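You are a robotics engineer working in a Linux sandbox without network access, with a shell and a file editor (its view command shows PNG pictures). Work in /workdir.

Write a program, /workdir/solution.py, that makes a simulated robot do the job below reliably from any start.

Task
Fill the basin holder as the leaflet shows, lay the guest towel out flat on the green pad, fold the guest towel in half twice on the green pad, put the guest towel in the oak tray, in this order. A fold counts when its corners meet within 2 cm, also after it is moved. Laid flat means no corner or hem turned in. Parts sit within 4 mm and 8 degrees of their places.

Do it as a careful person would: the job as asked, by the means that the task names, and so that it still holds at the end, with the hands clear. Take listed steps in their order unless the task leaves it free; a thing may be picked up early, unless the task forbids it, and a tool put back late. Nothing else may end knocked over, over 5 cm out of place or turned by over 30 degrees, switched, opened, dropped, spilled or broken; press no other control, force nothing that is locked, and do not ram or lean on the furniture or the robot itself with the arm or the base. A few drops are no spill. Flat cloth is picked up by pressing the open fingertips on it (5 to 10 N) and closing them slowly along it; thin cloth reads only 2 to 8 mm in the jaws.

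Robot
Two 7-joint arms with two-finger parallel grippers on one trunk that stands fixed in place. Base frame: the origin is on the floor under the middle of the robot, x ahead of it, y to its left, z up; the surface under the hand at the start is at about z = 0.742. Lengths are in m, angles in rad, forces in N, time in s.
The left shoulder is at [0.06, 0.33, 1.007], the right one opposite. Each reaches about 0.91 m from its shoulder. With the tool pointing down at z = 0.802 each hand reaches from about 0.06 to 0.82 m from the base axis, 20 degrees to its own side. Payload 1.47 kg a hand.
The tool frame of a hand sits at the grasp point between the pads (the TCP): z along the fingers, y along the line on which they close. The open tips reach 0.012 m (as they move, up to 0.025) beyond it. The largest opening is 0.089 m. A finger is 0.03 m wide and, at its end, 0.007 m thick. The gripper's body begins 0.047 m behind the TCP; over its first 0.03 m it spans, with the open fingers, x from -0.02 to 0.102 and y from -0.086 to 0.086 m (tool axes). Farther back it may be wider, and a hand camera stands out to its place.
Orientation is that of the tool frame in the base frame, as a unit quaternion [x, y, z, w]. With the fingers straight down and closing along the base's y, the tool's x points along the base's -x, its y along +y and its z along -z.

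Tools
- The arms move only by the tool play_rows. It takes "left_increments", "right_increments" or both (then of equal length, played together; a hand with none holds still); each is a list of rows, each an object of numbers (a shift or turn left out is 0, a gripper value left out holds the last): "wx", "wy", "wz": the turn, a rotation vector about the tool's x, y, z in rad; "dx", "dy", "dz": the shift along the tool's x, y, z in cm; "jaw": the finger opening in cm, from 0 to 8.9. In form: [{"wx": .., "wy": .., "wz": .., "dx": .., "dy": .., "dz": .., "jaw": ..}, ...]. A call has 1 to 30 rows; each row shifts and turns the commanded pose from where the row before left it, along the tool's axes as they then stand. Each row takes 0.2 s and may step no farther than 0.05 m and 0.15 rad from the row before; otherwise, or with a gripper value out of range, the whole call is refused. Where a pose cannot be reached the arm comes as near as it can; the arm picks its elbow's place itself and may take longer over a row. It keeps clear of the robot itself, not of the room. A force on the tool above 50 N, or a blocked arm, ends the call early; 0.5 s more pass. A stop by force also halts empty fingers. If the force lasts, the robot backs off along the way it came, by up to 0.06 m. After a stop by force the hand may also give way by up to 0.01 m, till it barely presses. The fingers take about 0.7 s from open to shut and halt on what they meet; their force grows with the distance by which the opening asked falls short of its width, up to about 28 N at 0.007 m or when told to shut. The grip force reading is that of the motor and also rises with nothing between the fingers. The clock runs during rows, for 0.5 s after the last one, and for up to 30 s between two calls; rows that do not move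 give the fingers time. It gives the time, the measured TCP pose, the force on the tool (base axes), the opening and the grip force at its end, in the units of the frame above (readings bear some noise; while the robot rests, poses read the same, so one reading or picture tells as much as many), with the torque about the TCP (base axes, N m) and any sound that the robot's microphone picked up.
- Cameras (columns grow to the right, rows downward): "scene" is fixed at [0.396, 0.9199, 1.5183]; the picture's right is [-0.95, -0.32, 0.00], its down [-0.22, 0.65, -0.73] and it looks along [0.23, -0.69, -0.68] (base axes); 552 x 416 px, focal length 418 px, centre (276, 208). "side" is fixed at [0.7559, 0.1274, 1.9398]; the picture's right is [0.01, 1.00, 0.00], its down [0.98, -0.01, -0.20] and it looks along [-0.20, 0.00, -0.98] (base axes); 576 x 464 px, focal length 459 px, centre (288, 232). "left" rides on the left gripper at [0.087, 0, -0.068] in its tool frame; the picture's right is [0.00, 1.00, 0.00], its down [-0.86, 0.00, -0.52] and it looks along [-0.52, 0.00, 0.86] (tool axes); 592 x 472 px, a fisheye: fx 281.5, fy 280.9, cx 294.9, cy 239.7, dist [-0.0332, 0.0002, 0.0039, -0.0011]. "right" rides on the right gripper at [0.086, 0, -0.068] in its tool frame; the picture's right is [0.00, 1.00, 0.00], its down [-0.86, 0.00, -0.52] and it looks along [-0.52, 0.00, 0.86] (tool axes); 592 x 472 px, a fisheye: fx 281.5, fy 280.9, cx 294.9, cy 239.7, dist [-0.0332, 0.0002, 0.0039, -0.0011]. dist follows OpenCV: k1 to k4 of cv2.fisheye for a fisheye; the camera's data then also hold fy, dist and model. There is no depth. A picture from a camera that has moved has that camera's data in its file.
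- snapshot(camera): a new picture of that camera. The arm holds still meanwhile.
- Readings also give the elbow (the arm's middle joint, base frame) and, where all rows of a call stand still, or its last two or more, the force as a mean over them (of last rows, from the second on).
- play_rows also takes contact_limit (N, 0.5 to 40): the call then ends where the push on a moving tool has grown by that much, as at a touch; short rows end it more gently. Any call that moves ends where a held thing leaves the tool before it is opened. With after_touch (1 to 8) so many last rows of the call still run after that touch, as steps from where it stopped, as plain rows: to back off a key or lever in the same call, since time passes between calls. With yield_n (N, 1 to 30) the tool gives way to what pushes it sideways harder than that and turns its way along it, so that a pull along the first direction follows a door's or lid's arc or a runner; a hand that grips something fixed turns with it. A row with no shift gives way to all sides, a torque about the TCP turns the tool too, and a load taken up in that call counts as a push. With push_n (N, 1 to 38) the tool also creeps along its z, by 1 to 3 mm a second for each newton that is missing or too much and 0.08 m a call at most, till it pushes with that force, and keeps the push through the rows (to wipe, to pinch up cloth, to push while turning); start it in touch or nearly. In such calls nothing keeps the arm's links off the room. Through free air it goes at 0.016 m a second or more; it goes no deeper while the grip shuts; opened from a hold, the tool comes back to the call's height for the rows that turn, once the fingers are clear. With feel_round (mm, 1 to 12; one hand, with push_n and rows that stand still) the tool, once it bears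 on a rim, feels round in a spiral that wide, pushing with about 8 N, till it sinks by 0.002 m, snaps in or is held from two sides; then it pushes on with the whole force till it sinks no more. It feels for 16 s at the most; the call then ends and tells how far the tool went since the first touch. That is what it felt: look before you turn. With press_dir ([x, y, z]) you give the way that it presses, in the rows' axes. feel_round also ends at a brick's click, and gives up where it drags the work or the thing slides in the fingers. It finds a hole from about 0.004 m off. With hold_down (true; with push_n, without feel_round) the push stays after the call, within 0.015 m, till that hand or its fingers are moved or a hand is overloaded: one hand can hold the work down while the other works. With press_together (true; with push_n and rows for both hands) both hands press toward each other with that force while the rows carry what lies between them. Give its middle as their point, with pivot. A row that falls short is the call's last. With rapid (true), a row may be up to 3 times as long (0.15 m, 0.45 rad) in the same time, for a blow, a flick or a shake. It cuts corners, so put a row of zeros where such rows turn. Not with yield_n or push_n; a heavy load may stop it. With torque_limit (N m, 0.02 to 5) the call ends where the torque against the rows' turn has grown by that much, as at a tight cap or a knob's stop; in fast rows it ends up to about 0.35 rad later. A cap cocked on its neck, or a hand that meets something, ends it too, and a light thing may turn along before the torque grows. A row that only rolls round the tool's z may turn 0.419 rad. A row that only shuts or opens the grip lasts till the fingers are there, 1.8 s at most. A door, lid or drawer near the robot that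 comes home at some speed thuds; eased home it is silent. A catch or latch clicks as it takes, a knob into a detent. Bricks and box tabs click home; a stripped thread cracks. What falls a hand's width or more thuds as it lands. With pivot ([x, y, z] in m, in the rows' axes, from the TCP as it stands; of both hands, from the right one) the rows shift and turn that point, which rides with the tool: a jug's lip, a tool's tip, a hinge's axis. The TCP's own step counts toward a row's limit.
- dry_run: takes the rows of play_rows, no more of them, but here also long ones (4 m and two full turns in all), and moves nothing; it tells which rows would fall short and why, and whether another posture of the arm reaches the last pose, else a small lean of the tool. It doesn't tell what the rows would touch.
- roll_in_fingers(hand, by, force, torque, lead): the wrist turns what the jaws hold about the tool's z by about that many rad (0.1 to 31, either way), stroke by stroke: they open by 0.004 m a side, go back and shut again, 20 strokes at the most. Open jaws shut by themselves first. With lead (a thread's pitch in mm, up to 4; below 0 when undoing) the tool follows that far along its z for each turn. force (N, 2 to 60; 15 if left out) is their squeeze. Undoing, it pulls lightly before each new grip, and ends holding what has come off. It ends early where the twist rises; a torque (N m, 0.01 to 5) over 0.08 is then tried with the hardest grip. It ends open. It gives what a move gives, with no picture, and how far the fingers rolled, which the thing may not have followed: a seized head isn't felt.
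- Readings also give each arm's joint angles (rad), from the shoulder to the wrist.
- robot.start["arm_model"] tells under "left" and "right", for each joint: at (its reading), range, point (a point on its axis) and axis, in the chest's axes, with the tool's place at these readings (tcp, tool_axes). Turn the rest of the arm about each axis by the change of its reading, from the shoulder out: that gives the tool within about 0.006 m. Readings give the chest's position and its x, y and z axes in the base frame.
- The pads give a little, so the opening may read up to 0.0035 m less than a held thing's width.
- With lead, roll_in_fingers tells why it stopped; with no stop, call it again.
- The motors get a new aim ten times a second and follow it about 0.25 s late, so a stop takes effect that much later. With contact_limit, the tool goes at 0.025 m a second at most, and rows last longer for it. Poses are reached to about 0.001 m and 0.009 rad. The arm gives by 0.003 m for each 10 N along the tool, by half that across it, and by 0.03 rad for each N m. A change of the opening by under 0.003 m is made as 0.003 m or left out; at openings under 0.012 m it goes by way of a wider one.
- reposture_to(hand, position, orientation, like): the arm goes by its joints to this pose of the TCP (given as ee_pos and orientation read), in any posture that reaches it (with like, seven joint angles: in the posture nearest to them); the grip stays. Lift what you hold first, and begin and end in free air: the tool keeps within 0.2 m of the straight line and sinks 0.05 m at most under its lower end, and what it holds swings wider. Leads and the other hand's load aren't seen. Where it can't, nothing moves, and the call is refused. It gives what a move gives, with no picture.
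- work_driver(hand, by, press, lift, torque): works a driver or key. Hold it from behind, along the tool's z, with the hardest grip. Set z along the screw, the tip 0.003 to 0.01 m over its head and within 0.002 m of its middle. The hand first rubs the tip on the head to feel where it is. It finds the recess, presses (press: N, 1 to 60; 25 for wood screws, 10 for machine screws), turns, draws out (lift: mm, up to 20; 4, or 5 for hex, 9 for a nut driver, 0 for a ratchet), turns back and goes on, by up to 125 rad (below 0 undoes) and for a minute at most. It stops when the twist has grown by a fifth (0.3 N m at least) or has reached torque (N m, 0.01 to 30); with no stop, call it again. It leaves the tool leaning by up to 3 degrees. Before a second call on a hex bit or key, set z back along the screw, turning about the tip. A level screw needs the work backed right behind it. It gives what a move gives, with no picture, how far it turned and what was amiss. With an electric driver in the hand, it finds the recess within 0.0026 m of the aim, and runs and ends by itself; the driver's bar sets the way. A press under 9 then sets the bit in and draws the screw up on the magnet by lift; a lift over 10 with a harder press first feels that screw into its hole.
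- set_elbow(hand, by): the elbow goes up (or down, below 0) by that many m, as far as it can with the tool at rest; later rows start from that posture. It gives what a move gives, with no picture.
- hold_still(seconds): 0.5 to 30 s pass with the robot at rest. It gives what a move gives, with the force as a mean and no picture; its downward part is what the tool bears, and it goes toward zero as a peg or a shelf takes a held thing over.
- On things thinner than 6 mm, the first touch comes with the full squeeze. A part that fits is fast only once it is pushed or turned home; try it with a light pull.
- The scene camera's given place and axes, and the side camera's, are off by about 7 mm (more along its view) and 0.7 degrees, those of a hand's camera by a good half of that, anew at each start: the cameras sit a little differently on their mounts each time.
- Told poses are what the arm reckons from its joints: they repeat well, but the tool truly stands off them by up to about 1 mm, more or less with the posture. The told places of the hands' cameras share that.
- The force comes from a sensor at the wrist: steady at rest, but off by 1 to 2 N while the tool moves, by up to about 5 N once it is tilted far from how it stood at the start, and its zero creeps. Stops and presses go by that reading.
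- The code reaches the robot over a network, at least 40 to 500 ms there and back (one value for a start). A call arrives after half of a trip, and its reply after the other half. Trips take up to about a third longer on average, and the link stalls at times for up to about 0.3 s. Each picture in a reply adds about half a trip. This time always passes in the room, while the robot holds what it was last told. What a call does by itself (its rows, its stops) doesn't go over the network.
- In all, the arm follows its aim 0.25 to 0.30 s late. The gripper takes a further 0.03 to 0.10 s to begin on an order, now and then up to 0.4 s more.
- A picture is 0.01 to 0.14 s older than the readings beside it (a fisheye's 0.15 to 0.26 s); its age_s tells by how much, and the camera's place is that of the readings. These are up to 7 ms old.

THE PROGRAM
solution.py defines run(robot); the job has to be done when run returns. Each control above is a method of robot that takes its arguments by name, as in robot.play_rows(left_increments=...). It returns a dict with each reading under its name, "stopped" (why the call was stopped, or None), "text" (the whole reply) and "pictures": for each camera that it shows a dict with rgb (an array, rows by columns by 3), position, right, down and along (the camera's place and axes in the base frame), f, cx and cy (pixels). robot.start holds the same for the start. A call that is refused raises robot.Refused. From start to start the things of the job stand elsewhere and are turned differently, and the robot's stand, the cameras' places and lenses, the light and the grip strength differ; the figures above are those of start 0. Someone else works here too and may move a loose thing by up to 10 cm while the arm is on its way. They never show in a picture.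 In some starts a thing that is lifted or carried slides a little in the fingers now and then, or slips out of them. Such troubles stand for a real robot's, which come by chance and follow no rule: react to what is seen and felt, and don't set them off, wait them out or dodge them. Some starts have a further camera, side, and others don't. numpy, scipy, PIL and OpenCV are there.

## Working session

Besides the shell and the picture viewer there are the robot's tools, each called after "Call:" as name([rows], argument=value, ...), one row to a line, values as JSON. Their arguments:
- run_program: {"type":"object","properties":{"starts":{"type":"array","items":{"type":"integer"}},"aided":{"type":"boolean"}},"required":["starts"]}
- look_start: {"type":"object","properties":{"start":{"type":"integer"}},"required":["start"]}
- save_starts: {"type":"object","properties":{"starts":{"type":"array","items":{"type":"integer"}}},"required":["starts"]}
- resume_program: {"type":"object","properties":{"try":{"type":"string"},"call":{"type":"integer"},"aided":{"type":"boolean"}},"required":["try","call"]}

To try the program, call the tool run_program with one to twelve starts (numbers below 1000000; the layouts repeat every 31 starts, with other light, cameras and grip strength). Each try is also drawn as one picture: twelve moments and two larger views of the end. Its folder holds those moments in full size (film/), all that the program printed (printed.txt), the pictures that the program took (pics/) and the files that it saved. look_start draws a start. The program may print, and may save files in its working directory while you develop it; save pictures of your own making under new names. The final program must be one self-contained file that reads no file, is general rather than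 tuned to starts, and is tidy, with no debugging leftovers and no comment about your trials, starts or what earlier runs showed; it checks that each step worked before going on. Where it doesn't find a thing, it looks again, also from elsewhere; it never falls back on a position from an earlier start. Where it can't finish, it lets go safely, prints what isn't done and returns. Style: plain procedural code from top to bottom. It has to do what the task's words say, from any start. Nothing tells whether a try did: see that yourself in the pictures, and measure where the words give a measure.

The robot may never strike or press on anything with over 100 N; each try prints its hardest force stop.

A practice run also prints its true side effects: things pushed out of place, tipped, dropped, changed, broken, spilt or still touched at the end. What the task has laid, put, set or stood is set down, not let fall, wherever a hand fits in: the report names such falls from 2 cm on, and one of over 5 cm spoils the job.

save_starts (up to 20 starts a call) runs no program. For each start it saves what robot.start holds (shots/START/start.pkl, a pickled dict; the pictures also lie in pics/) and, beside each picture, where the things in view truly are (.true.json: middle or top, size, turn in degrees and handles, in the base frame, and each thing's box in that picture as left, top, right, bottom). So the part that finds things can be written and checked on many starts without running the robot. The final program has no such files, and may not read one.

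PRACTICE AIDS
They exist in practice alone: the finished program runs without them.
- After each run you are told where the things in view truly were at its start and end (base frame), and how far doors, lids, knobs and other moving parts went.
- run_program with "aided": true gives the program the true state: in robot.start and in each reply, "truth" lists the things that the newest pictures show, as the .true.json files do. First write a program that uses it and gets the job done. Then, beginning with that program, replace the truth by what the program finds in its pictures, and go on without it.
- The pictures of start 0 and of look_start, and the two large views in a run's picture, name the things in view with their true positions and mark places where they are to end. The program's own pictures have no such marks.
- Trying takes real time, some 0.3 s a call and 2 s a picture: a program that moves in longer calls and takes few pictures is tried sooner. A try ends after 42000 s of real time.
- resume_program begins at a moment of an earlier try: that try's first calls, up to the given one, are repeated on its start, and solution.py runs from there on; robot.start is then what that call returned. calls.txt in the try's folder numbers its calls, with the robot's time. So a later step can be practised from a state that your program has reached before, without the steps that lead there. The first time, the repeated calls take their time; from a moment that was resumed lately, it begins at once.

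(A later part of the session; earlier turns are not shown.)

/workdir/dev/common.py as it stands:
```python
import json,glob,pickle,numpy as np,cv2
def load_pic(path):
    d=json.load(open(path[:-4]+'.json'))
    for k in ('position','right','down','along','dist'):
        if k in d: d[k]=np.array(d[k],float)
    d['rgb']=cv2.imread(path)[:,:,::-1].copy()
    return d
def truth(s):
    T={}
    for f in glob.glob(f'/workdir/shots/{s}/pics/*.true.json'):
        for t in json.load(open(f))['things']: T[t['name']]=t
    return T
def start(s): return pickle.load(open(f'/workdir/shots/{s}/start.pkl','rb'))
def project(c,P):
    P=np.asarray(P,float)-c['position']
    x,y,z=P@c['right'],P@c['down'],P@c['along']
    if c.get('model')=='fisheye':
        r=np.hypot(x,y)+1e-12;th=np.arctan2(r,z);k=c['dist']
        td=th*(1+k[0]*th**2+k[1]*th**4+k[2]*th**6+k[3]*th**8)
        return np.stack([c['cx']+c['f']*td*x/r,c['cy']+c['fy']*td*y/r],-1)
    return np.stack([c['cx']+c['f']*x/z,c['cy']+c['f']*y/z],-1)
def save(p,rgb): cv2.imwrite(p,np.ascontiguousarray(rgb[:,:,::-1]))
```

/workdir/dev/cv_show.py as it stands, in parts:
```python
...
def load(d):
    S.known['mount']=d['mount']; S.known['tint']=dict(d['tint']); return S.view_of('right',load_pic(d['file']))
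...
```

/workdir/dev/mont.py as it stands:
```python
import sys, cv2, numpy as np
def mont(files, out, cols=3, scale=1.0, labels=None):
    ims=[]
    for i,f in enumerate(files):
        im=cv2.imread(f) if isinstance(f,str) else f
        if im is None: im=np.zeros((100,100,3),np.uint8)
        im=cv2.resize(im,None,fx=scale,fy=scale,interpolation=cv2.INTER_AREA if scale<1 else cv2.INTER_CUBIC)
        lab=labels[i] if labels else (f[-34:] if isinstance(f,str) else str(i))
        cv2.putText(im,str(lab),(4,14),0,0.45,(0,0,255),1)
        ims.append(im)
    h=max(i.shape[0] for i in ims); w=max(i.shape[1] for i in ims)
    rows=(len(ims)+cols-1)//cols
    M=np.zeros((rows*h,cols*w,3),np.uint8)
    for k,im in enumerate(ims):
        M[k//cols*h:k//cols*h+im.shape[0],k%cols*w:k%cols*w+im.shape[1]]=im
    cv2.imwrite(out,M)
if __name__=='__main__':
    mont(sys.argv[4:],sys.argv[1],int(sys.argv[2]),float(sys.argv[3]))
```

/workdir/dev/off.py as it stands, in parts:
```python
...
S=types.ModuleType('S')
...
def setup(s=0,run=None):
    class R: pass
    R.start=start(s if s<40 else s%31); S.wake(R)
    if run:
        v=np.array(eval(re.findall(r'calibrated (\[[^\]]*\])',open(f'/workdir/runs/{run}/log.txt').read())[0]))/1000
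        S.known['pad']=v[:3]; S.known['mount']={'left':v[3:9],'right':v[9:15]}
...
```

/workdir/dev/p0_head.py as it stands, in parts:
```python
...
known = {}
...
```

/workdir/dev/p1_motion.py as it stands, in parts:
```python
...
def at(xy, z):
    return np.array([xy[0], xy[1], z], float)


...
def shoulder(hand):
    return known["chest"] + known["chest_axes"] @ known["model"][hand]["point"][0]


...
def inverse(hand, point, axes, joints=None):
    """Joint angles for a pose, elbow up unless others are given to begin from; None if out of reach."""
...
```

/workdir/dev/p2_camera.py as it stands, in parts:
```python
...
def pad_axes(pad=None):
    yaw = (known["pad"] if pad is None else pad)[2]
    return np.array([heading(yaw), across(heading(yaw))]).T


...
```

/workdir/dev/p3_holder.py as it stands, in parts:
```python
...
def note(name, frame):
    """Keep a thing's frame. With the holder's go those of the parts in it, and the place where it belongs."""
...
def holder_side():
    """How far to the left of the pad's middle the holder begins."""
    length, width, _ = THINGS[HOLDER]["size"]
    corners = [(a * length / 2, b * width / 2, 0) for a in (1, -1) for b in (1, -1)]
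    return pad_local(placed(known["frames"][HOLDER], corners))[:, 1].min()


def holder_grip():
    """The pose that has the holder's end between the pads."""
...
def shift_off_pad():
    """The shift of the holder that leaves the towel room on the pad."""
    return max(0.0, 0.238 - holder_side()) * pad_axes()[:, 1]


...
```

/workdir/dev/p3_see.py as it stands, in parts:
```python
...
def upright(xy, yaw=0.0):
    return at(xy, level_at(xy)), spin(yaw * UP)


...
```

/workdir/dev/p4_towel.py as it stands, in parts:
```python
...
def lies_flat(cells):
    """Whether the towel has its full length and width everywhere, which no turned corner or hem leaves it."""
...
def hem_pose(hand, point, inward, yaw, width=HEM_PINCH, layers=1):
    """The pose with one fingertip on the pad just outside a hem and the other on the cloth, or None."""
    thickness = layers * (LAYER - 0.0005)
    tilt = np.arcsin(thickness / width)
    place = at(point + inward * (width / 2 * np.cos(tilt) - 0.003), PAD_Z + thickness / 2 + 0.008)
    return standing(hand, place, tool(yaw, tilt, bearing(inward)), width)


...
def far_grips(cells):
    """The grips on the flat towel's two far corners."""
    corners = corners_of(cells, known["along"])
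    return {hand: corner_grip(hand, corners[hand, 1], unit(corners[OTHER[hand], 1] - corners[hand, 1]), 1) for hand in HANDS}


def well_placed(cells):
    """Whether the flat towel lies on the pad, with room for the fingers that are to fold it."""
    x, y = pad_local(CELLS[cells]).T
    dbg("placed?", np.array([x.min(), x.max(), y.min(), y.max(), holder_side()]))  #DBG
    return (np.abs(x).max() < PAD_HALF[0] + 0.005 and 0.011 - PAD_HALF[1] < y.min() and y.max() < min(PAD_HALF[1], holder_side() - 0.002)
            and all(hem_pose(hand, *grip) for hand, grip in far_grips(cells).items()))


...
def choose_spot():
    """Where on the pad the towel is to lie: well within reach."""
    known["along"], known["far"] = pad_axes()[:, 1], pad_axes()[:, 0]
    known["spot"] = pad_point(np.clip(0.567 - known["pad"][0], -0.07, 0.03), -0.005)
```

```bash
cd /workdir; sed -n 331,640p dev/p4_towel.py; cat dev/p5_main.py
```

```text
    # Hung by any point, the towel's lowest point is a corner; it is drawn out as the tail of a strip.
    yaws = {hand: bearing(far) for hand in HANDS}
    line, top = spot - 0.02 * far, PAD_Z + diagonal - insets["right"] + 0.025
    carry({"right": [aimed("right", 0.06 * UP), leaning("right", at(line + 0.08 * along, top - 0.1), yaws["right"]),
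                     leaning("right", at(line + 0.1 * along, top), yaws["right"])]}, speed=0.2, rest=2)
    carry({"right": [leaning("right", at(line - 0.37 * along, 0.92), yaws["right"])]}, speed=0.17)
    cells = survey(["left"], line - 0.07 * along)
    tail = ((CELLS[cells] - line) @ along).max(initial=-0.17)
    dbg("tail at", round(tail, 3))  #DBG
    if tail < 0.02:  # so short a strip is not held by a corner, but its tail is one
        return drape(tail + 0.49)
    tips = sorted(tips_of(cells), key=lambda tip: -tip["place"] @ along - 0.03 * squareness(tip))
    insets["left"] = pinch_tip("left", cells, tips[:1])

    # Laid down by its diagonal, the towel shows its other two corners. Only the upper one gives an untwisted edge.
    full, swapper = diagonal - insets["right"] - insets["left"] - 0.006, next(swappers)
    middle = spot - 0.11 * far + (0.19 - full / 2) * along
    hang_and_lay(middle, full, yaws, -far, 0.815)
    end, other = aimed(swapper)[:2], aimed(OTHER[swapper])[:2]
    set_jaws([swapper], 0.03)
    cells = survey([swapper], middle + 0.12 * far + 0.05 * SIDE[swapper] * along)
    tips = [tip for tip in tips_of(cells) if SIDE[swapper] * (tip["place"] - other) @ along > 0.24
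            and SIDE[swapper] * (end - tip["place"]) @ along > 0 and (tip["place"] - end) @ far > 0.1]
    if not tips:
        raise Trouble("the towel shows no side corner")
    tip = max(tips, key=lambda tip: tip["place"] @ far + 0.05 * squareness(tip))
    dbg("side", tip["place"], round(tip["angle"], 2))  #DBG
    grip = corner_grip(swapper, tip["place"], tip["back" if swapper == "left" else "forth"], 1)
    if hem_pose(swapper, *grip):
        insets[swapper], yaws[swapper] = INSET + pinch_hems({swapper: grip})[swapper], inward_yaws()[swapper]
    else:
        insets[swapper] = pinch_tip(swapper, cells, [tip])
    lay_long_edge(insets, yaws, -1)


def long_edge(cells):
    """The grips on the best long edge that has two clean corners, and 1 if it is the far one, else -1; or None."""
    best, best_score = None, 0.3 if share_of(cells) > 0.72 else 0.55
    tips = tips_of(cells)
    for first in tips:
        for second in tips:
            length, way = np.linalg.norm(second["place"] - first["place"]), unit(second["place"] - first["place"])
            outside = ((CELLS[cells] - first["place"]) @ across(way) < -0.06).mean()
            if not 0.33 < length < TOWEL_LONG + 0.02 or abs(way @ known["along"]) < 0.7 or outside > 0.02:
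                continue
            sense = int(np.sign(way @ known["along"]))
            score = np.sqrt(squareness(first) * squareness(second)) * (length / TOWEL_LONG) ** 4
            score *= max(0, min(first["forth"] @ way, -second["back"] @ way)) * (1 if sense > 0 else 0.6)
            hands = HANDS[::-sense]
            grips = {hands[0]: corner_grip(hands[0], first["place"], first["forth"], sense),
                     hands[1]: corner_grip(hands[1], second["place"], second["back"], sense)}
            if score > best_score and all(hem_pose(hand, *grip) for hand, grip in grips.items()):
                best, best_score = (grips, sense), score
    dbg("long edge", round(best_score, 2), best and (best[1], [g[0] for g in best[0].values()]))  #DBG
    return best


def tray_cells():
    """Look down into the tray with the right hand, and give the cells of the towel there."""
    rise(["right"])
    go({"right": [leaning("right", at(known["frames"][TRAY][0] - [0.08, 0, 0], 0.98), 0.0, 0.3)]}, jaw=WIDE, rest=2)
    views = [look("right")]
    track(TRAY, views)
    cells = towel_cells(views, TRAY_FLOOR + 3.7 * LAYER)
    dbg_map(cells)  #DBG
    return cells


def far_grips(cells):
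    """The grips on the flat towel's two far corners."""
    corners = corners_of(cells, known["along"])
    return {hand: corner_grip(hand, corners[hand, 1], unit(corners[OTHER[hand], 1] - corners[hand, 1]), 1) for hand in HANDS}


def well_placed(cells):
    """Whether the flat towel lies on the pad, with room for the fingers that are to fold it."""
    x, y = pad_local(CELLS[cells]).T
    dbg("placed?", np.array([x.min(), x.max(), y.min(), y.max(), holder_side()]))  #DBG
    return (np.abs(x).max() < PAD_HALF[0] + 0.005 and 0.011 - PAD_HALF[1] < y.min() and y.max() < min(PAD_HALF[1], holder_side() - 0.002)
            and all(hem_pose(hand, *grip) for hand, grip in far_grips(cells).items()))


def lay_flat():
    """Bring the towel from any state to lying flat on the pad. Gives its cells."""
    swappers, to_beat = itertools.cycle(HANDS), 0.0
    while known["reply"]["time"] < PATIENCE:
        try:
            cells = survey()
            share, last, to_beat = share_of(cells), to_beat, 0.0
            if share < 0.07 or (pad_local(CELLS[cells])[:, 1] > -PAD_HALF[1]).mean() < 0.7:
                pluck(tray_cells())
            elif is_packet(cells):
                pluck(cells)
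            elif lies_flat(cells) and well_placed(cells):
                return cells
            elif share > last and long_edge(cells):
                grips, sense = long_edge(cells)
                to_beat = min(share + 0.08, 0.9)
                lay_long_edge({hand: INSET + more for hand, more in pinch_hems(grips).items()}, inward_yaws(), -sense)
            else:
                dbg("shake", round(share, 2))  #DBG
                shake_out(cells, swappers)
        except Trouble as trouble:
            print("Trying again, as", trouble)
            dbg("TROUBLE", trouble)  #DBG
            let_go()
    raise Trouble("the towel does not come to lie flat")


# ---------------------------------------------------------------- folding

# The second fold and the way to the tray push the inner layers out at the corners, and draw the top layer back.
# So the first fold leaves the upper layer a little short at the right end, and the second one goes a little far.
SHORTFALL = {"left": -0.002, "right": 0.0095}
OVERHANG = {"left": 0.003, "right": 0.005}
OVERREACH = 0.009


def fold_over(holds, way, yaws, layers, apexes):
    """Bring pinched hems over these apexes to these holds, and let them down there."""
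    z = PAD_Z + TIPS + 2 * layers * LAYER
    carry({hand: [leaning(hand, apexes[hand], yaws[hand]), leaning(hand, at(hold - 0.025 * way, z + 0.025), yaws[hand]),
                  leaning(hand, at(hold, z + 0.01), yaws[hand])] for hand, hold in holds.items()}, speed=0.12)
    dbg_state("over", list(holds))  #DBG
    sweep_off(list(holds), way)


def check_size(cells, length, width, slack):
    """Make sure that the folded towel is no bigger than it should be, nor much smaller."""
    _, _, long, short = rectangle_of(cells)
    if not (-0.02 < long - length < slack and -0.012 < short - width < 0.011):
        raise Trouble("the folded towel measures %.3f by %.3f m" % (long, short))


def fold_lengthwise(cells):
    """Fold the flat towel's far edge onto its near edge. Gives the strip's cells."""
    corners, more = corners_of(cells, known["along"]), pinch_hems(far_grips(cells))
    along = unit(corners["left", -1] - corners["right", -1])
    holds = {hand: corners[hand, -1] - SIDE[hand] * (INSET + more[hand] + SHORTFALL[hand]) * along
             + (OVERHANG[hand] - SPRING) * across(along) for hand in HANDS}
    apexes = {hand: at((aimed(hand)[:2] + hold) / 2, PAD_Z + TIPS + 0.005 + np.linalg.norm(aimed(hand)[:2] - hold) / 2)
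              for hand, hold in holds.items()}
    fold_over(holds, across(along), {hand: bearing(-SIDE[hand] * along) for hand in HANDS}, 1, apexes)
    cells = survey(layers=2)
    dbg_fold("fold1", cells)  #DBG
    check_size(cells, TOWEL_LONG, STRIP, 0.02)
    return cells


def end_of(cells, hand, along):
    """At this hand's end of a folded towel: the corner where the hems meet, and the way from there along the end."""
    line = outline_of(cells)
    run, side = SIDE[hand] * line @ along, -line @ across(along)
    near = run > run.max() - 0.07
    low, high = side[near].min(), side[near].max()
    end = line[near & (side > low + 0.015) & (side < high - 0.025)]
    hem = line[near & (run < run.max() - 0.025) & (side < (low + high) / 2)]
    if len(end) < 10 or len(hem) < 5:
        raise Trouble("the towel's end is not seen")
    slope, offset = np.polyfit(-end @ across(along), end @ along, 1)
    low = np.median(-hem @ across(along))
    return (offset + slope * low) * along - low * across(along), unit(slope * along - across(along))


def edge_end(contrast, row):
    """Follow a level edge from this row of the first column. Gives the column where it ends."""
    seen = []
    for column in range(contrast.shape[1]):
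        if column % 2:
            row = np.clip(row + np.argmax(contrast[row - 1:row + 2, column]) - 1, 1, len(contrast) - 2)
        seen.append(contrast[row, column])
        if column > 10 and max(seen[-3:]) < 0.45 * np.median(seen[-30:]):
            break
    return column - 2


def stagger(view, corner, along, floor):
    """How far the folded towel's top and bottom layers end short of the longest one, from a view of its hems."""
    step = 0.0005
    heights, places = np.mgrid[0.05:-0.015:-step, -0.085:0.03:step]
    pixels = project(view, on_z(corner + places[..., None] * along, floor + heights))
    light, blue = (ndimage.gaussian_filter(sample(view[name], pixels), (1, 2)) for name in ("light", "blue"))
    bare, full = np.median(blue[:, -10:]), np.median(blue[:50, :50])
    cloth = np.clip((blue - bare) / max(full - bare, 0.1), 0, 1)
    mask, rows, ends = largest(cloth > 0.5), [], []
    for image, which in ((light, 0), (cloth, -1)):  # the top layer's side is darker than its top
        contrast = np.pad((image[:-6] - image[6:]) * mask[:-6], ((3, 3), (0, 0)))
        first = contrast[:, :12].mean(1)
        edges = np.flatnonzero((first > 0.33) & (first == ndimage.maximum_filter1d(first, 7)))
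        if not len(edges):
            raise Trouble("the folded towel's hems are not seen")
        rows.append(edges[which])
        ends.append(edge_end(contrast, edges[which]))
    if (rows[1] - rows[0]) * step < 2 * LAYER:
        raise Trouble("the folded towel does not show all its layers")
    return (np.flatnonzero(mask[max(0, rows[0] - 6):].sum(0) > 2).max() - np.array(ends)) * step + [0, 0.002]


def check_corners(cells, along, floor, most):
    """Look at the twice folded towel's four corners from the side, and make sure that they meet within most."""
    corner, _ = end_of(cells, "left", along)
    axes = tool(bearing(across(along)), 0.6, bearing(-across(along)))
    point = at(corner + 0.05 * (across(along) - along), floor + 0.093)
    rise(["right"])
    go({"left": [parked("left")], "right": [(point + 0.09 * UP, axes)]}, jaw=WIDE)
    go({"right": [point]}, speed=0.12, rest=3)
    view = look("right")
    dbg("corner_view", [corner.tolist(), along.tolist(), floor, _D["n"]])  #DBG
    go({"right": [point + 0.09 * UP]}, rest=3)
    look("right"); dbg("corner_high", [corner.tolist(), along.tolist(), floor, _D["n"]])  #DBG
    apart = stagger(view, corner, along, floor).max()
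    dbg("== stagger", 1000 * stagger(view, corner, along, floor))  #DBG
    if apart > most:
        raise Trouble("the folded towel's corners are %.3f m apart" % apart)


def fold_across(cells):
    """Fold the strip's right end onto its left end, after drawing that end clear of the holder. Gives the new cells."""
    along, from_corner = rectangle_of(cells)[1], 0.06
    corner, edge = end_of(cells, "right", along)
    pinch_hems({"right": (corner + from_corner * edge, across(edge), bearing(edge))}, 0.05, 2)
    height = TOWEL_LONG / 2 - 0.02
    top = aimed("right")[:2] - along * max(0, known["spot"][1] - 0.04)
    carry({"right": [(at(top, PAD_Z + TIPS + height), tool(bearing(-across(along))))]}, speed=0.1)
    cells = survey(["left"], top + 0.25 * along, 2)
    corner, edge = end_of(cells, "left", along)
    dbg("tail", corner, edge, top)  #DBG
    along = unit(corner + from_corner * edge - top)
    hold = corner + from_corner * edge + (OVERREACH - SPRING) * along
    go({"left": [parked("left")]})
    fold_over({"right": hold}, along, {"right": bearing(edge)}, 2, {"right": at(hold - 0.18 * along, PAD_Z + TIPS + height - 0.01)})
    cells = survey(layers=4)
    dbg_fold("fold2", cells)  #DBG
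    check_size(cells, PACKET, STRIP, 0.018)
    return cells


# ---------------------------------------------------------------- the tray

def find_tray():
    """Look for the tray to the right of the pad, from more and more places."""
    views = []
    for x, y, yaw in ((-0.04, -0.42, 1.57), (-0.1, -0.36, 0.0), (0.0, -0.5, 0.8), (-0.12, -0.28, -0.8)):
        rise(["right"])
        go({"right": [leaning("right", at(pad_point(x, y), 1.0), yaw, 0.2)]}, rest=2)
        views.append(look("right"))
        frame = locate(TRAY, views, cells_near(pad_point(0, -0.42), 0.36)) if len(views) > 1 else None
        if frame:
            return note(TRAY, frame)
    raise Trouble("the tray was not found")


def take_up(cells, width, from_corner):
    """Pinch all four layers of the folded towel at its open end, and hang it from the right hand."""
    for _ in range(4):
        along = rectangle_of(cells)[1]
        corner, edge = end_of(cells, "left", along)
        point, axes = corner + from_corner * edge + 0.004 * along, tool(bearing(edge))
        go({"left": [parked("left")], "right": [(at(point - 0.035 * along, 0.92), axes)]})
        pinch_hems({"right": (point, -across(edge), bearing(edge))}, width, 4)
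        if opening("right") > 3.5 * PINCHED:
            start = known["aim"]["right"]
            carry({"right": [(start[0] + at(-0.08 * along, 0.1), axes)]}, speed=0.15, rest=2)
            dbg_state("lifted", ["right"])  #DBG
            if opening("right") > 3.3 * PINCHED:
                return carry({"right": [start[0] + at(-0.1 * along, 0.2)]}, speed=0.15)
            go({"right": [start]}, speed=0.1)
        dbg("== SOME LAYERS", opening("right"))  #DBG
        set_jaws(["right"], 0.05)
        cells = survey(layers=4)
        dbg_fold("again", cells)  #DBG
        check_size(cells, PACKET, STRIP, 0.018)
    raise Trouble("the fingers hold only some of the towel's layers")


def put_in_tray(cells):
    """Take the folded towel by its open end, hang it over the tray and lay it in there. Gives its cells and its way."""
    width, from_corner = 0.078, 0.055
    take_up(cells, width, from_corner)
    for _ in range(3):
        middle, axes = known["frames"][TRAY]
        way = axes[:2, 0] * np.sign(axes[0, 0])
        hold = middle[:2] + way * (PACKET / 2 - width + 0.012) + across(way) * (STRIP / 2 - from_corner - 0.013)
        yaw = bearing(-across(way))
        carry({"right": [leaning("right", at(hold - 0.18 * way, TRAY_FLOOR + TIPS + 0.19), yaw)]}, speed=0.15, rest=3)
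        if (track(TRAY, [look("right")]) or 0.0) < 0.015:
            break
    z = TRAY_FLOOR + TIPS + 4 * LAYER
    carry({"right": [leaning("right", at(hold - 0.03 * way, z + 0.035), yaw), leaning("right", at(hold, z + 0.008), yaw)]}, speed=0.12)
    dbg_state("laid", ["right"])  #DBG
    set_jaws(["right"], 0.03)
    go({"right": [aimed("right", at(0.026 * way, 0))]}, jaw=0.085, speed=0.05)
    go({"right": [aimed("right", 0.06 * UP)]}, speed=0.1)

    cells = tray_cells()
    dbg_fold("tray", cells)  #DBG
    check_size(cells, PACKET, STRIP, 0.018)
    if gap_to(TRAY, known["frames"][TRAY], on_z(CELLS[cells], TRAY_FLOOR)).min() < -0.001:
        raise Trouble("the towel lies on the tray's rim")
    along = rectangle_of(cells)[1]
    return cells, along * np.sign(along @ way)


def choose_spot():
    """Where on the pad the towel is to lie: well within reach."""
    known["along"], known["far"] = pad_axes()[:, 1], pad_axes()[:, 0]
    known["spot"] = pad_point(np.clip(0.567 - known["pad"][0], -0.07, 0.03), -0.005)


# ---------------------------------------------------------------- the job

STEPS = ["fill the basin holder", "lay the towel flat", "fold the towel twice", "put the towel in the tray"]


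def fold_and_store(done):
    """Lay the towel flat, fold it twice and put it in the tray. A step that fails its check sends it back to the first."""
    for most in (0.018, 0.018, 0.019, 0.019, 0.02, 0.02):
        try:
            cells = lay_flat()
            dbg_fold("flat", cells)  #DBG
            done.append(STEPS[1])
            cells = fold_across(fold_lengthwise(cells))
            check_corners(cells, rectangle_of(cells)[1], PAD_Z, most + 0.001)
            if FORCE(1): raise Trouble("forced")  #DBG
            done.append(STEPS[2])
            check_corners(*put_in_tray(cells), TRAY_FLOOR, most)
            if FORCE(2): raise Trouble("forced")  #DBG
            done.append(STEPS[3])
            return
        except Trouble as trouble:
            print("The towel is not right yet, as", trouble)
            dbg("TROUBLE", trouble)  #DBG
            del done[1:]
            let_go()
    raise Trouble("the towel could not be folded well")


def run(robot):
    done = []
    wake(robot)
    if "truth" in robot.start: _D['truth'].update({t['name']: t for t in robot.start['truth']})  #DBG
    try:
        views = find_pad()
        go({"right": [parked("right")]})
        views += side_views()
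        calibrate(views)
        fill_holder([view for view in views if view["hand"] == "left"])
        settle_holder(shift_off_pad, 0.005)
        done.append(STEPS[0])
        go({"left": [parked("left")]})
        find_tray()
        choose_spot()
        dbg("spot", pad_local(known["spot"]), holder_side())  #DBG
        fold_and_store(done)
    except Trouble as trouble:
        print("Stopping, as", trouble)
        dbg("FAILED", trouble)  #DBG
    try:
        free_the_hand()
        let_go()
        if done:
            go({"right": [parked("right")]})
            settle_holder(shift_home, 0.04)
            go({"left": [parked("left")]})
    except Trouble as trouble:
        print("Not tidied up, as", trouble)
        dbg("FAILED", trouble)  #DBG
    if known["seated"] != PARTS:
        done = done[1:]
    print("All done." if done == STEPS else "Not done: " + ", ".join(step for step in STEPS if step not in done))
```

```bash
cd /workdir; cat dev/off.py dev/ov.py dev/hmap.py dev/cv_data.py dev/cv_test.py; cat dev/dbg.py; cat dev/build.sh; cat dev/sum.sh dev/lg.sh
```

```text
# offline harness: from off import *  -> S (namespace of the program's parts)
import sys,re,glob,types; sys.path.insert(0,'/workdir/dev')
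from common import load_pic,truth,start
from mont import mont
import numpy as np,cv2
np.set_printoptions(precision=4,suppress=True,linewidth=200)
S=types.ModuleType('S')
import os
src=''.join(open(f'/workdir/dev/{n}.py').read() for n in('p0_head','p1_motion','p2_camera','p3_see','p3_holder','p4_towel') if os.path.exists(f'/workdir/dev/{n}.py'))
S.dbg=lambda *a:None; S.dbg_state=S.dbg_map=S.dbg_fit=S.dbg_truth=S.dbg
exec(compile(src,'S','exec'),S.__dict__)
def setup(s=0,run=None):
    class R: pass
    R.start=start(s if s<40 else s%31); S.wake(R)
    if run:
        v=np.array(eval(re.findall(r'calibrated (\[[^\]]*\])',open(f'/workdir/runs/{run}/log.txt').read())[0]))/1000
        S.known['pad']=v[:3]; S.known['mount']={'left':v[3:9],'right':v[9:15]}
def views(run,hand='left'):
    return [dict(S.view_of(hand,load_pic(f)),file=f[-12:-4]) for f in sorted(glob.glob(f'/workdir/runs/{run}/pics/*_{hand}.png'))]
# ov.py run start pic name ... : overlay
import sys; sys.path.insert(0,'/workdir/dev')
from off import *
def pic(run,n,hand='left'): return S.view_of(hand,load_pic(f'/workdir/runs/{run}/pics/{n:03d}_{hand}.png'))
def draw(v,items,scale=1):
    im=v['rgb'].astype(np.uint8)[...,::-1].copy(); im[~v['free']]=im[~v['free']]//2+np.array([60,0,0],np.uint8)
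    im=cv2.resize(im,None,fx=scale,fy=scale,interpolation=cv2.INTER_CUBIC)
    for n,f in items:
        P=S.placed(f,S.edges_of(n,S.within(f,S.camera_pose(v)[0]))[0])
        for p in S.project(v,P): cv2.circle(im,tuple(np.rint((p+.5)*scale-.5).astype(int)),1,(0,0,255),-1)
    return im
def snaps(run):
    """list of (snap dict, picture number)"""
    L=[eval(l) for l in open(f'/workdir/runs/{run}/snaps.txt')]
    F=sorted((f for f in glob.glob(f'/workdir/runs/{run}/pics/*.png') if not f.split('/')[-1].startswith('000')),key=lambda f:int(f.split('/')[-1].split('_')[0]))
    assert len(L)==len(F),(len(L),len(F))
    return {d['n']:dict(d,file=f) for d,f in zip(L,F)}
def restore(sn):
    from scipy.spatial.transform import Rotation
    S.known['frames']={k:(np.array(v[0]),np.array(v[1])) for k,v in sn['frames'].items()}
    S.known['seated']=list(sn['seated'])
    S.known.pop('held',None)
    if sn['held']: S.known['held']={k:(np.array(v) if k in('offset','turn') else v) for k,v in sn['held'].items()}
    r=dict(S.known['reply'])
    for h in S.HANDS:
        r[h+'_ee_pos']=sn['pose'][h][0]; r[h+'_orientation']=Rotation.from_matrix(np.array(sn['pose'][h][1])).as_quat(); r[h+'_opening']=sn['open'][h]
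    S.known['reply']=r
    hand='left' if 'left' in sn['file'] else 'right'
    return S.view_of(hand,load_pic(sn['file']))
def prep(run):
    s=int(run.split('start')[1]); setup(s,run)
    V=views(run)[:6]; views(run,'right')
    S.map_table(V)
    return snaps(run)
import json,numpy as np,cv2,glob
ims=[]
for s in range(31):
    T={}
    for f in glob.glob(f'shots/{s}/pics/*.true.json'):
        d=json.load(open(f)); d=d if isinstance(d,list) else d.get('things',d)
        for t in d: T[t['name']]=t
    if not [n for n in T if 'pad' in n]: print(s,'no pad',T['basin holder']['centre'],T['basin holder']['yaw']); continue
    pad=[t for n,t in T.items() if 'pad' in n][0]; h=T['basin holder']; tr=T.get('oak tray')
    pc=np.array(pad.get('centre',pad.get('top',[0,0,0]))[:2]); hc=np.array(h['centre'][:2])-pc
    yaw=np.radians(h['yaw']); R=np.array([[np.cos(yaw),-np.sin(yaw)],[np.sin(yaw),np.cos(yaw)]])
    P=hc+np.array([[a*.1215,b*.036] for a,b in((1,1),(1,-1),(-1,-1),(-1,1))])@R.T
    k=P[:,1].argmin()
    print(s,'pad',pc.round(3),'holder',hc.round(3),h['yaw'],'low corner',P[k].round(3),'tray',tr and (np.array(tr['centre'][:2])-pc).round(3),tr and tr['yaw'])
# collect corner views -> /tmp/cv.pkl
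from ov import *
import pickle
out=[]
for d in sorted(glob.glob('/workdir/runs/02[4-9]_start*')+glob.glob('/workdir/runs/0[3-9]?_start*')):
    run=d.split('/')[-1]
    if not os.path.exists(d+'/log.txt'): continue
    log=open(d+'/log.txt').read()
    C=[eval(x) for x in re.findall(r'corner_view (\[.*\])',log)]
    if not C: continue
    try: setup(int(run.split('start')[1]),run); sn=snaps(run)
    except Exception as e: print(run,e); continue
    for corner,along,floor,n in C:
        prev=[k for k in sn if k<n and 'right' in sn[k]['file']][-3:]
        for k in prev: restore(sn[k])
        v=restore(sn[n])
        T=None
        for k in sorted(k for k in sn if k<=n):
            for t in sn[k]['truth']:
                if t['name']=='guest towel': T=np.array(t['own_corners'])
        out.append(dict(run=run,n=n,corner=np.array(corner),along=np.array(along),floor=floor,file=sn[n]['file'],T=T,mount=dict(S.known['mount']),tint=dict(S.known['tint'])))
pickle.dump(out,open('/tmp/cv.pkl','wb')); print(len(out))
from cv_show import *
setup(0); exec(open('stair.py').read(),S.__dict__)
ims=[]
for d in D:
    v=load(d); al=d['along']; r=S.stagger(v,d['corner'],al,d['floor'])
    H,U=np.mgrid[0.05:-0.015:-.0005,-0.085:0.03:.0005]
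    px=S.project(v,S.on_z(d['corner']+U[...,None]*al,d['floor']+H)).astype('f4'); im=np.clip(cv2.remap(v['rgb'],px,None,cv2.INTER_CUBIC)*1.35,0,255).astype('u1')[...,::-1].copy()
    T=d['T'][np.argsort(d['T'][:,2])]; u=T[:,:2]@al; M=np.linalg.norm(T[:,None,:2]-T[None,:,:2],axis=-1).max()
    s='none'
    if r:
        e,tip,mask=r
        cs,_=cv2.findContours(mask.astype('u1'),0,1); cv2.drawContours(im,cs,-1,(255,255,255),1)
        for k,c in(('top',(0,255,255)),('bottom',(0,0,255))): cv2.circle(im,(e[k][1],int(e[k][0])),2,c,-1); cv2.circle(im,(2,int(e[k][0])),2,c,-1)
        cv2.line(im,(tip,0),(tip,10),(255,0,0),1)
        s=f"top {(tip-e['top'][1])/2:.0f} bot {(tip-e['bottom'][1])/2:.0f} h {(e['bottom'][0]-e['top'][0])/2:.0f}"
    print(d['run'][-2:],d['n'],d['floor'],f'MAX {1000*M:.0f} true',np.rint(1000*(u.max()-u)).astype(int),s)
    cv2.putText(im,f"{d['run'][-2:]}:{d['n']} {1000*M:.0f}",(2,12),0,.45,(255,255,255)); ims.append(im)
ims=ims[int(sys.argv[1]):][:42]
while len(ims)%6: ims.append(ims[0]*0)
cv2.imwrite('/tmp/m.png',np.vstack([np.hstack(ims[i:i+6]) for i in range(0,len(ims),6)]))
import time as _time, pickle as _pickle
_D={'t0':_time.time(),'n':0,'truth':{}}
def dbg(*a):
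    np.set_printoptions(precision=3,suppress=True,linewidth=200)
    with open('log.txt','a') as f: print(f"[{known['reply']['time']:.0f}/{_time.time()-_D['t0']:.0f} c{_D['n']}]",*a,file=f)
def dbg_reply(control,r):
    _D['n']+=1
    if 'left_ee_pos' in r:
        with open('joints.txt','a') as f: print(_D['n'],control,*[f"{h[0]} {np.round(r[h+'_ee_pos'],2).tolist()} {np.round(r[h+'_joint angles'],2).tolist()} e{r[h+'_elbow'][2]:.2f}".replace(', ',',') for h in HANDS],file=f)
    if 'truth' in r: _D['truth'].update({t['name']:t for t in r['truth']})
    if control=='snapshot':
        with open('snaps.txt','a') as f: print(repr(dict(n=_D['n'],pose={h:[x.tolist() for x in pose(h)] for h in HANDS},open={h:opening(h) for h in HANDS},truth=[{k:v for k,v in t.items() if k not in('box','size')} for t in r.get('truth',[])],held={k:np.asarray(v).tolist() for k,v in known.get('held',{}).items()},frames={k:[x.tolist() for x in v] for k,v in known['frames'].items()},seated=known['seated'])),file=f)
    for line in r['text'].split('\n'):
        if not line.startswith(('time','left_','right_','chest','left joints','right joints','taken','stops so far')): dbg('   !',control,line[:150])
def dbg_state(tag,hands=None):
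    r=known['reply'];t=_D['truth'].get('guest towel',{})
    dbg(tag,*[f"{h[0]}{np.round(r[h+'_ee_pos'],3).tolist()} F{r[h+'_force']} o{r[h+'_opening']*1000:.1f}" for h in (hands or HANDS)])
    if t: dbg('      T',str(t['own_corners']).replace(' ','').replace('0.','.'),t['lies_open'],t['top_z'],{k:v for k,v in t.items() if k not in('own_corners','lies_open','top_z','name','corners','centre','box')} or '')
def dbg_image(tag,im):
    cv2.imwrite(f"d{_D['n']:03d}_{tag}.png",np.ascontiguousarray(np.clip(im,0,255).astype(np.uint8)[...,::-1]))
def dbg_dump(tag,obj):
    _pickle.dump(obj,open(f"d{_D['n']:03d}_{tag}.pkl",'wb'))


def dbg_map(cells):
    im=np.zeros(cells.shape+(3,),np.uint8); im[cells]=(170,100,190)
    px=lambda p:(int(round((p[1]-CELLS[0,0,1])/CELL)),int(round((p[0]-CELLS[0,0,0])/CELL)))
    cv2.polylines(im,[np.array([px(pad_point(a*PAD_HALF[0],b*PAD_HALF[1])) for a,b in((1,1),(1,-1),(-1,-1),(-1,1))])],True,(0,160,0),1)
    if cells.sum()>500:
        for t in tips_of(cells): cv2.circle(im,px(t['place']),3,(255,255,0),-1)
    for c in _D['truth'].get('guest towel',{}).get('own_corners',[]): cv2.circle(im,px(c),6,(0,255,255),1)
    dbg_image('map',im[::-1,::-1][70:420,60:560]); dbg_state('seen',[]) 


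def dbg_fit(*a): pass
_N={'toothbrush tube':'tube','tooth beaker':'beak','mouthwash bottle':'blue','hand cream bottle':'pink','wrapped soap':'soap','basin holder':'hold'}
def dbg_truth(tag,name=None):
    out=[]
    for n in ([name] if name else _N):
        t=_D['truth'].get(n)
        f=held_frame() if known.get('held',{}).get('name')==n else known['frames'].get(n)
        if not t: continue
        e='?' if f is None else np.round(1000*(placed(f,[0,0,THINGS[n]['size'][2]/2])-t['centre'])).astype(int).tolist()
        out.append(f"{_N[n]}{e}"+(f" tilt{t['tilt']} foot{t['foot_top_z'][0]}" if name or t['tilt']>3 else '')+(f" yaw{(np.degrees(bearing(f[1][:,0]))-t['yaw']+90)%180-90:.1f}" if f is not None and n in(SOAP,HOLDER) else ''))
    dbg(tag,'ERR',*out)


def dbg_fold(tag,cells=None):
    if tag=='flat': _D['flats']=_D.get('flats',0)+1
    t=_D['truth'].get('guest towel')
    s='' if cells is None else 'rect %s %.3f %.3f %.3f'%(np.round(rectangle_of(cells)[0],3).tolist(),bearing(rectangle_of(cells)[1])-np.pi/2,*rectangle_of(cells)[2:])
    if t:
        c=np.array(t['own_corners']); c=c[np.argsort(c[:,2])]
        d=np.linalg.norm(c[:,None,:2]-c[None,:,:2],axis=-1)
        if d.max()<.12: s+=' MAX %d rel %s'%(1000*d.max(),np.rint(1000*(c[1:,:2]-c[0,:2])).astype(int).tolist())
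        else:
            for side in (c[c[:,1]>c[:,1].mean()],c[c[:,1]<=c[:,1].mean()]):
                if len(side)==2: s+=' pair %s'%np.rint(1000*(side[1]-side[0])).astype(int).tolist()
        s+=' open %s top %s'%(t['lies_open'],t['top_z'])
    dbg('==',tag,s)
#!/bin/bash
# usage: build.sh [final] files...
cd /workdir
if [ "$1" = final ]; then shift; cat dev/p0_head.py "$@" | grep -v '#DBG' > solution.py
else cat dev/p0_head.py dev/dbg.py "$@" > solution.py; fi
python3 -m py_compile solution.py && wc -l solution.py
#!/bin/bash
# sum.sh run pattern
for d in /workdir/runs/$1_start*; do echo "--- ${d##*start}"; grep -E "${2:-==}" $d/log.txt | sed -E 's/\[([0-9]*)\/[0-9]* c([0-9]*)\]/c\2/; s/== //; s/rect \[[^]]*\] //; s/, /,/g; s/([ -[,])0\./\1./g; s/ top .*//' | cut -c1-${3:-140}; done
#!/bin/bash
# lg.sh rundir [from] [to]: compact log
python3 - "$@" <<'P'
import sys,re
L=open(f'/workdir/runs/{sys.argv[1]}/log.txt').read().split('\n')
a=int(sys.argv[2]) if len(sys.argv)>2 else 0; b=int(sys.argv[3]) if len(sys.argv)>3 else 9999
skip=False;out=[]
for l in L:
    m=re.match(r'\[(\d+)/(\d+) c(\d+)\] (.*)',l)
    if not m:
        if l and out and not skip: out[-1]+=' '+l.strip()[:150]
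        continue
    if not a<=int(m[3])<=b: skip=True; continue
    t=m[4].replace('np.float64','').replace('array','').replace(', ',',').replace('0.','.')
    t=re.sub(r'(\.\d{3})\d+',r'\1',t)
    if t.strip().startswith('T '):
        if not skip: out[-1]+=' '+t.strip()
        continue
    skip=t.startswith(('above','opened')) 
    if t.startswith('seen'): t='seen'
    if not skip: out.append(f'{m[1]}s c{m[3]} '+t.strip()[:170])
print('\n'.join(out))
P
```

```bash
cd /workdir/dev; cat cv_show.py | head -30; cat > t_new1.py <<'E'
from off import *
import json
for s in range(31):
    setup(s)
    T={}
    for f in glob.glob(f'/workdir/shots/{s}/pics/*.true.json'):
        d=json.load(open(f)); d=d if isinstance(d,list) else d.get('things',d)
        for t in d: T[t['name']]=t
    pads=[t for n,t in T.items() if 'pad' in n]
    if not pads: print(s,'nopad'); continue
    pad=pads[0]; h=T['basin holder']; tr=T['oak tray']
    pc=np.array(pad.get('centre',pad.get('top'))[:2])
    S.known['pad']=np.r_[pc,np.radians(((pad.get('yaw',0)+45)%90)-45)]
    out=[]
    for flip in (0,np.pi):
        S.known['frames']={S.TRAY:S.upright(np.array(tr['centre'][:2]),np.radians(tr['yaw']))}
        S.known['seated']=list(S.PARTS)
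        S.note(S.HOLDER,S.upright(np.array(h['centre'][:2]),np.radians(h['yaw'])+flip))
        sh=S.shift_off_pad(); r=[]
        for k in range(2):
            try: g=S.holder_grip(); r.append('ok%.1f'%np.arcsin(g[1][2,0])+('' if S.inverse('left',*g) is not None else 'NOIK'))
            except S.Trouble: r.append('NO')
            if k==0:
                f=S.known['frames'][S.HOLDER]; S.known['frames'][S.HOLDER]=(f[0]+S.at(sh,0),f[1]); S.note(S.HOLDER,S.known['frames'][S.HOLDER])
        out.append(r)
    S.choose_spot()
    res=[]
    for dx in (0,0.02,.035):
      for dy in (0,):
        c=S.known['spot']+dx*S.known['far']+dy*S.known['along']
        loc=(S.CELLS-c)@S.pad_axes()
        cells=(np.abs(loc[...,0])<S.TOWEL_SHORT/2)&(np.abs(loc[...,1])<S.TOWEL_LONG/2)
        res.append((bool(S.lies_flat(cells)),bool(S.well_placed(cells))))
    print(s,pc.round(3),'shift %.3f'%np.linalg.norm(sh),out,res)
E
python3 t_new1.py
```

```text
from ov import *
import pickle
D=pickle.load(open('/tmp/cv.pkl','rb'))
def load(d):
    S.known['mount']=d['mount']; S.known['tint']=dict(d['tint']); return S.view_of('right',load_pic(d['file']))
if __name__=='__main__':
    a,b=int(sys.argv[1]),int(sys.argv[2]); ims=[]
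    setup(0)
    for d in D[a:b]:
        v=load(d); al=d['along']; U,Z=np.meshgrid(np.arange(-.075,.025,.00033),np.arange(.045,-.012,-.00033))
        P=S.on_z(d['corner']+U[...,None]*al,d['floor']+Z)
        px=S.project(v,P).astype('f4'); im=cv2.remap(v['rgb'],px,None,cv2.INTER_CUBIC); im=np.clip(im*1.35,0,255).astype('u1')[...,::-1].copy()
        o,_=S.camera_pose(v); n=S.at(S.across(al),0)
        for c in d['T']:
            r=c-o; q=o+r*((S.at(d['corner'],0)-o)@n)/(r@n)
            cv2.circle(im,(int(((q[:2]-d['corner'])@al+.075)/.00033),int((.045-q[2]+d['floor'])/.00033)),2,(0,255,255),-1)
        M=np.linalg.norm(d['T'][:,None,:2]-d['T'][None,:,:2],axis=-1).max()
        cv2.putText(im,f"{d['run'][-2:]}:{d['n']} {1000*M:.0f}",(2,12),0,.45,(255,255,255)); ims.append(im)
    while len(ims)%5: ims.append(ims[0]*0)
    cv2.imwrite('/tmp/m.png',np.vstack([np.hstack(ims[i:i+5]) for i in range(0,len(ims),5)]))
0 [0.578 0.05 ] shift 0.019 [['ok0.0', 'ok0.0'], ['ok0.6', 'ok0.6']] [(True, True), (True, True), (True, True)]
1 [0.678 0.   ] shift 0.000 [['ok0.6', 'ok0.6'], ['ok0.0', 'ok0.0']] [(True, False), (True, False), (True, False)]
2 [ 0.628 -0.05 ] shift 0.000 [['ok0.0', 'ok0.0'], ['ok0.6', 'ok0.6']] [(True, False), (True, False), (True, False)]
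3 [0.628 0.05 ] shift 0.000 [['ok0.0', 'ok0.0'], ['ok0.0', 'ok0.0']] [(True, False), (True, False), (True, False)]Traceback (most recent call last):
  File "/workdir/dev/t_new1.py", line 11, in <module>
    pad=pads[0]; h=T['basin holder']; tr=T['oak tray']
                                         ~^^^^^^^^^^^^
KeyError: 'oak tray'
```

```bash
cd /workdir/dev; python3 - <<'E'
import re
s=open('t_new1.py').read()
s=s.replace("tr=T['oak tray']","tr=T.get('oak tray')")
s=s.replace("    S.known['pad']=","    tr=tr or dict(centre=pc+[-.04,-.39],yaw=0)\n    S.known['pad']=")
s=s.replace("res.append((bool(S.lies_flat(cells)),bool(S.well_placed(cells))))","res.append((int(S.well_placed(cells)),[(lambda p:p and round(float(np.arccos(-p[1][2,2])),2))(S.hem_pose(h_,*g_)) for h_,g_ in S.far_grips(cells).items()]))")
s=s.replace("for dx in (0,0.02,.035)","for dx in (-.01,0,0.02,.035)")
s=s.replace("'shift %.3f'%np.linalg.norm(sh),out,res","'side %.3f shift %.3f'%(S.holder_side(),np.linalg.norm(sh)),str(out).replace(\"'\",''),res")
open('t_new1.py','w').write(s)
E
python3 t_new1.py
```

```text
0 [0.578 0.05 ] side 0.238 shift 0.019 [[ok0.0, ok0.0], [ok0.6, ok0.6]] [(0, [0.12, None]), (1, [0.12, 0.12]), (1, [0.12, 0.12]), (1, [0.12, 0.19])]
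1 [0.678 0.   ] side 0.271 shift 0.000 [[ok0.6, ok0.6], [ok0.0, ok0.0]] [(0, [0.12, None]), (0, [0.19, None]), (0, [None, None]), (0, [None, None])]
2 [ 0.628 -0.05 ] side 0.273 shift 0.000 [[ok0.0, ok0.0], [ok0.6, ok0.6]] [(0, [0.12, None]), (0, [0.12, None]), (0, [0.12, None]), (0, [0.23, None])]
3 [0.628 0.05 ] side 0.363 shift 0.000 [[ok0.0, ok0.0], [ok0.0, ok0.0]] [(0, [0.12, None]), (0, [0.12, None]), (0, [0.12, None]), (0, [0.12, None])]
4 [0.628 0.   ] side 0.268 shift 0.000 [[ok0.6, ok0.6], [ok0.0, ok0.0]] [(1, [0.12, 0.12]), (1, [0.12, 0.12]), (1, [0.12, 0.12]), (1, [0.12, 0.12])]
5 [0.628 0.05 ] side 0.238 shift 0.100 [[ok0.0, ok0.0], [ok0.0, ok0.0]] [(0, [0.12, None]), (0, [0.12, None]), (0, [0.12, None]), (0, [0.12, None])]
6 [ 0.578 -0.05 ] side 0.238 shift 0.074 [[ok0.0, ok0.0], [ok0.0, ok0.0]] [(0, [0.12, None]), (1, [0.12, 0.12]), (1, [0.12, 0.12]), (1, [0.23, 0.12])]
7 [ 0.578 -0.1  ] side 0.238 shift 0.060 [[ok0.0, ok0.0], [ok0.0, ok0.0]] [(0, [0.12, None]), (1, [0.12, 0.12]), (1, [0.19, 0.12]), (1, [0.37, 0.12])]
8 [ 0.528 -0.1  ] side 0.281 shift 0.000 [[ok0.0, ok0.0], [ok0.0, ok0.0]] [(1, [0.12, 0.12]), (1, [0.12, 0.12]), (1, [0.13, 0.12]), (1, [0.28, 0.12])]
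9 nopad
10 [0.528 0.   ] side 0.266 shift 0.000 [[ok0.0, ok0.0], [ok0.6NOIK, ok0.6NOIK]] [(1, [0.12, 0.12]), (1, [0.12, 0.12]), (1, [0.12, 0.12]), (1, [0.12, 0.12])]
11 [0.578 0.05 ] side 0.256 shift 0.000 [[ok0.6, ok0.6], [ok0.0, ok0.0]] [(1, [0.12, 0.12]), (1, [0.12, 0.12]), (1, [0.12, 0.12]), (1, [0.12, 0.19])]
12 [ 0.628 -0.05 ] side 0.238 shift 0.066 [[ok0.0, ok0.0], [ok0.0, ok0.0]] [(1, [0.12, 0.12]), (1, [0.12, 0.12]), (1, [0.12, 0.12]), (1, [0.23, 0.12])]
13 [0.628 0.1  ] side 0.278 shift 0.000 [[ok0.6, ok0.6], [ok0.0, ok0.0]] [(0, [0.12, None]), (0, [0.12, None]), (0, [0.12, None]), (0, [0.12, None])]
14 [0.628 0.   ] side 0.238 shift 0.025 [[ok0.0, ok0.0], [ok0.0, ok0.0]] [(0, [0.12, None]), (0, [0.12, None]), (0, [0.12, None]), (0, [0.12, None])]
15 [0.628 0.05 ] side 0.304 shift 0.000 [[ok0.0, ok0.0], [ok0.6, ok0.6]] [(0, [0.12, None]), (0, [0.12, None]), (0, [0.12, None]), (0, [0.12, None])]
16 [0.578 0.   ] side 0.317 shift 0.000 [[ok0.0, ok0.0], [ok0.0, ok0.0]] [(0, [0.12, None]), (1, [0.12, 0.12]), (1, [0.12, 0.12]), (1, [0.12, 0.12])]
17 nopad
18 [ 0.628 -0.05 ] side 0.245 shift 0.000 [[ok0.0, ok0.0], [ok0.0, ok0.0]] [(0, [0.12, None]), (0, [0.12, None]), (0, [0.12, None]), (0, [0.23, None])]
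19 [ 0.628 -0.1  ] side 0.396 shift 0.000 [[ok0.0, ok0.0], [ok0.0, ok0.0]] [(1, [0.12, 0.12]), (1, [0.12, 0.12]), (1, [0.19, 0.12]), (1, [0.37, 0.12])]
20 [0.678 0.05 ] side 0.238 shift 0.039 [[ok0.0, ok0.0], [ok0.0, ok0.6]] [(0, [0.12, None]), (0, [0.12, None]), (0, [None, None]), (0, [None, None])]
21 [ 0.578 -0.05 ] side 0.326 shift 0.000 [[ok0.0, ok0.0], [ok0.6, ok0.6]] [(1, [0.12, 0.12]), (1, [0.12, 0.12]), (1, [0.12, 0.12]), (1, [0.23, 0.12])]
22 [ 0.578 -0.05 ] side 0.238 shift 0.042 [[ok0.0, ok0.0], [ok0.0, ok0.0]] [(0, [0.12, None]), (1, [0.12, 0.12]), (1, [0.12, 0.12]), (1, [0.23, 0.12])]
23 [ 0.678 -0.05 ] side 0.238 shift 0.097 [[ok0.0, ok0.0], [ok0.4, ok0.4]] [(0, [0.19, None]), (0, [0.32, None]), (0, [None, None]), (0, [None, None])]
24 [ 0.528 -0.1  ] side 0.238 shift 0.062 [[ok0.0, ok0.0], [ok0.0, ok0.0]] [(1, [0.12, 0.12]), (1, [0.12, 0.12]), (1, [0.13, 0.12]), (1, [0.28, 0.12])]
25 [ 0.528 -0.1  ] side 0.306 shift 0.000 [[ok0.0, ok0.0], [ok0.6, ok0.6]] [(1, [0.12, 0.12]), (1, [0.12, 0.12]), (1, [0.13, 0.12]), (1, [0.28, 0.12])]
26 [ 0.678 -0.05 ] side 0.262 shift 0.000 [[ok0.0, ok0.0], [ok0.6, ok0.6]] [(0, [0.19, None]), (0, [0.32, None]), (0, [None, None]), (0, [None, None])]
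27 [0.528 0.   ] side 0.238 shift 0.003 [[ok0.0, ok0.0], [ok0.6NOIK, ok0.6NOIK]] [(1, [0.12, 0.12]), (1, [0.12, 0.12]), (1, [0.12, 0.12]), (1, [0.12, 0.12])]
28 [0.628 0.   ] side 0.238 shift 0.017 [[ok0.0, ok0.0], [ok0.6, ok0.6]] [(0, [0.12, None]), (0, [0.12, None]), (0, [0.12, None]), (0, [0.12, None])]
29 [ 0.578 -0.05 ] side 0.292 shift 0.000 [[ok0.0, ok0.0], [ok0.6, ok0.6]] [(0, [0.12, None]), (1, [0.12, 0.12]), (1, [0.12, 0.12]), (1, [0.23, 0.12])]
30 [0.628 0.   ] side 0.238 shift 0.092 [[ok0.0, ok0.0], [ok0.0, ok0.0]] [(0, [0.12, None]), (0, [0.12, None]), (0, [0.12, None]), (0, [0.12, None])]
```

```bash
cd /workdir/dev; cat > t_new2.py <<'E'
from off import *
import json
for s in (0,1,2,3,5,13,23,26,30):
    setup(s)
    T={}
    for f in glob.glob(f'/workdir/shots/{s}/pics/*.true.json'):
        d=json.load(open(f)); d=d if isinstance(d,list) else d.get('things',d)
        for t in d: T[t['name']]=t
    pad=[t for n,t in T.items() if 'pad' in n][0]; tr=T.get('oak tray')
    pc=np.array(pad.get('centre',pad.get('top'))[:2])
    print(s,pad,tr and (np.array(tr['centre'][:2])-pc,tr['yaw']), S.shoulder('right'),S.shoulder('left'))
E
python3 t_new2.py
```

```text
0 {'name': 'green pad', 'top': [0.578, 0.05, 0.742], 'size': [0.5, 0.44], 'yaw': -90.0} (array([-0.04, -0.39]), -90.0) [ 0.06   -0.3302  1.0071] [0.0598 0.3298 1.0071]
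1 {'name': 'green pad', 'top': [0.678, 0.0, 0.742], 'size': [0.5, 0.44], 'yaw': -90.0} (array([-0.04, -0.39]), -90.0) [ 0.06  -0.33   1.007] [0.06  0.33  1.007]
2 {'name': 'green pad', 'top': [0.628, -0.05, 0.742], 'size': [0.5, 0.44], 'yaw': -90.0} (array([-0.04, -0.39]), -90.0) [ 0.06   -0.33    1.0069] [0.0598 0.33   1.0069]
3 {'name': 'green pad', 'top': [0.628, 0.05, 0.742], 'size': [0.5, 0.44], 'yaw': -90.0} (array([-0.04, -0.39]), -90.0) [ 0.0601 -0.33    1.0069] [0.0601 0.33   1.0069]
5 {'name': 'green pad', 'top': [0.628, 0.05, 0.742], 'size': [0.5, 0.44], 'yaw': -90.0} (array([-0.04, -0.39]), -90.0) [ 0.0599 -0.3299  1.007 ] [0.0599 0.3301 1.007 ]
13 {'name': 'green pad', 'top': [0.628, 0.1, 0.742], 'size': [0.5, 0.44], 'yaw': -90.0} (array([-0.04, -0.39]), -90.0) [ 0.06   -0.3301  1.0069] [0.06   0.3299 1.0069]
23 {'name': 'green pad', 'top': [0.678, -0.05, 0.742], 'size': [0.5, 0.44], 'yaw': -90.0} (array([-0.04, -0.39]), -90.0) [ 0.0601 -0.33    1.0071] [0.0599 0.33   1.0071]
26 {'name': 'green pad', 'top': [0.678, -0.05, 0.742], 'size': [0.5, 0.44], 'yaw': -90.0} (array([-0.04, -0.39]), -90.0) [ 0.0602 -0.3301  1.007 ] [0.06   0.3299 1.007 ]
30 {'name': 'green pad', 'top': [0.628, 0.0, 0.742], 'size': [0.5, 0.44], 'yaw': -90.0} (array([-0.04, -0.39]), -90.0) [ 0.0602 -0.33    1.0071] [0.06   0.33   1.0071]
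```

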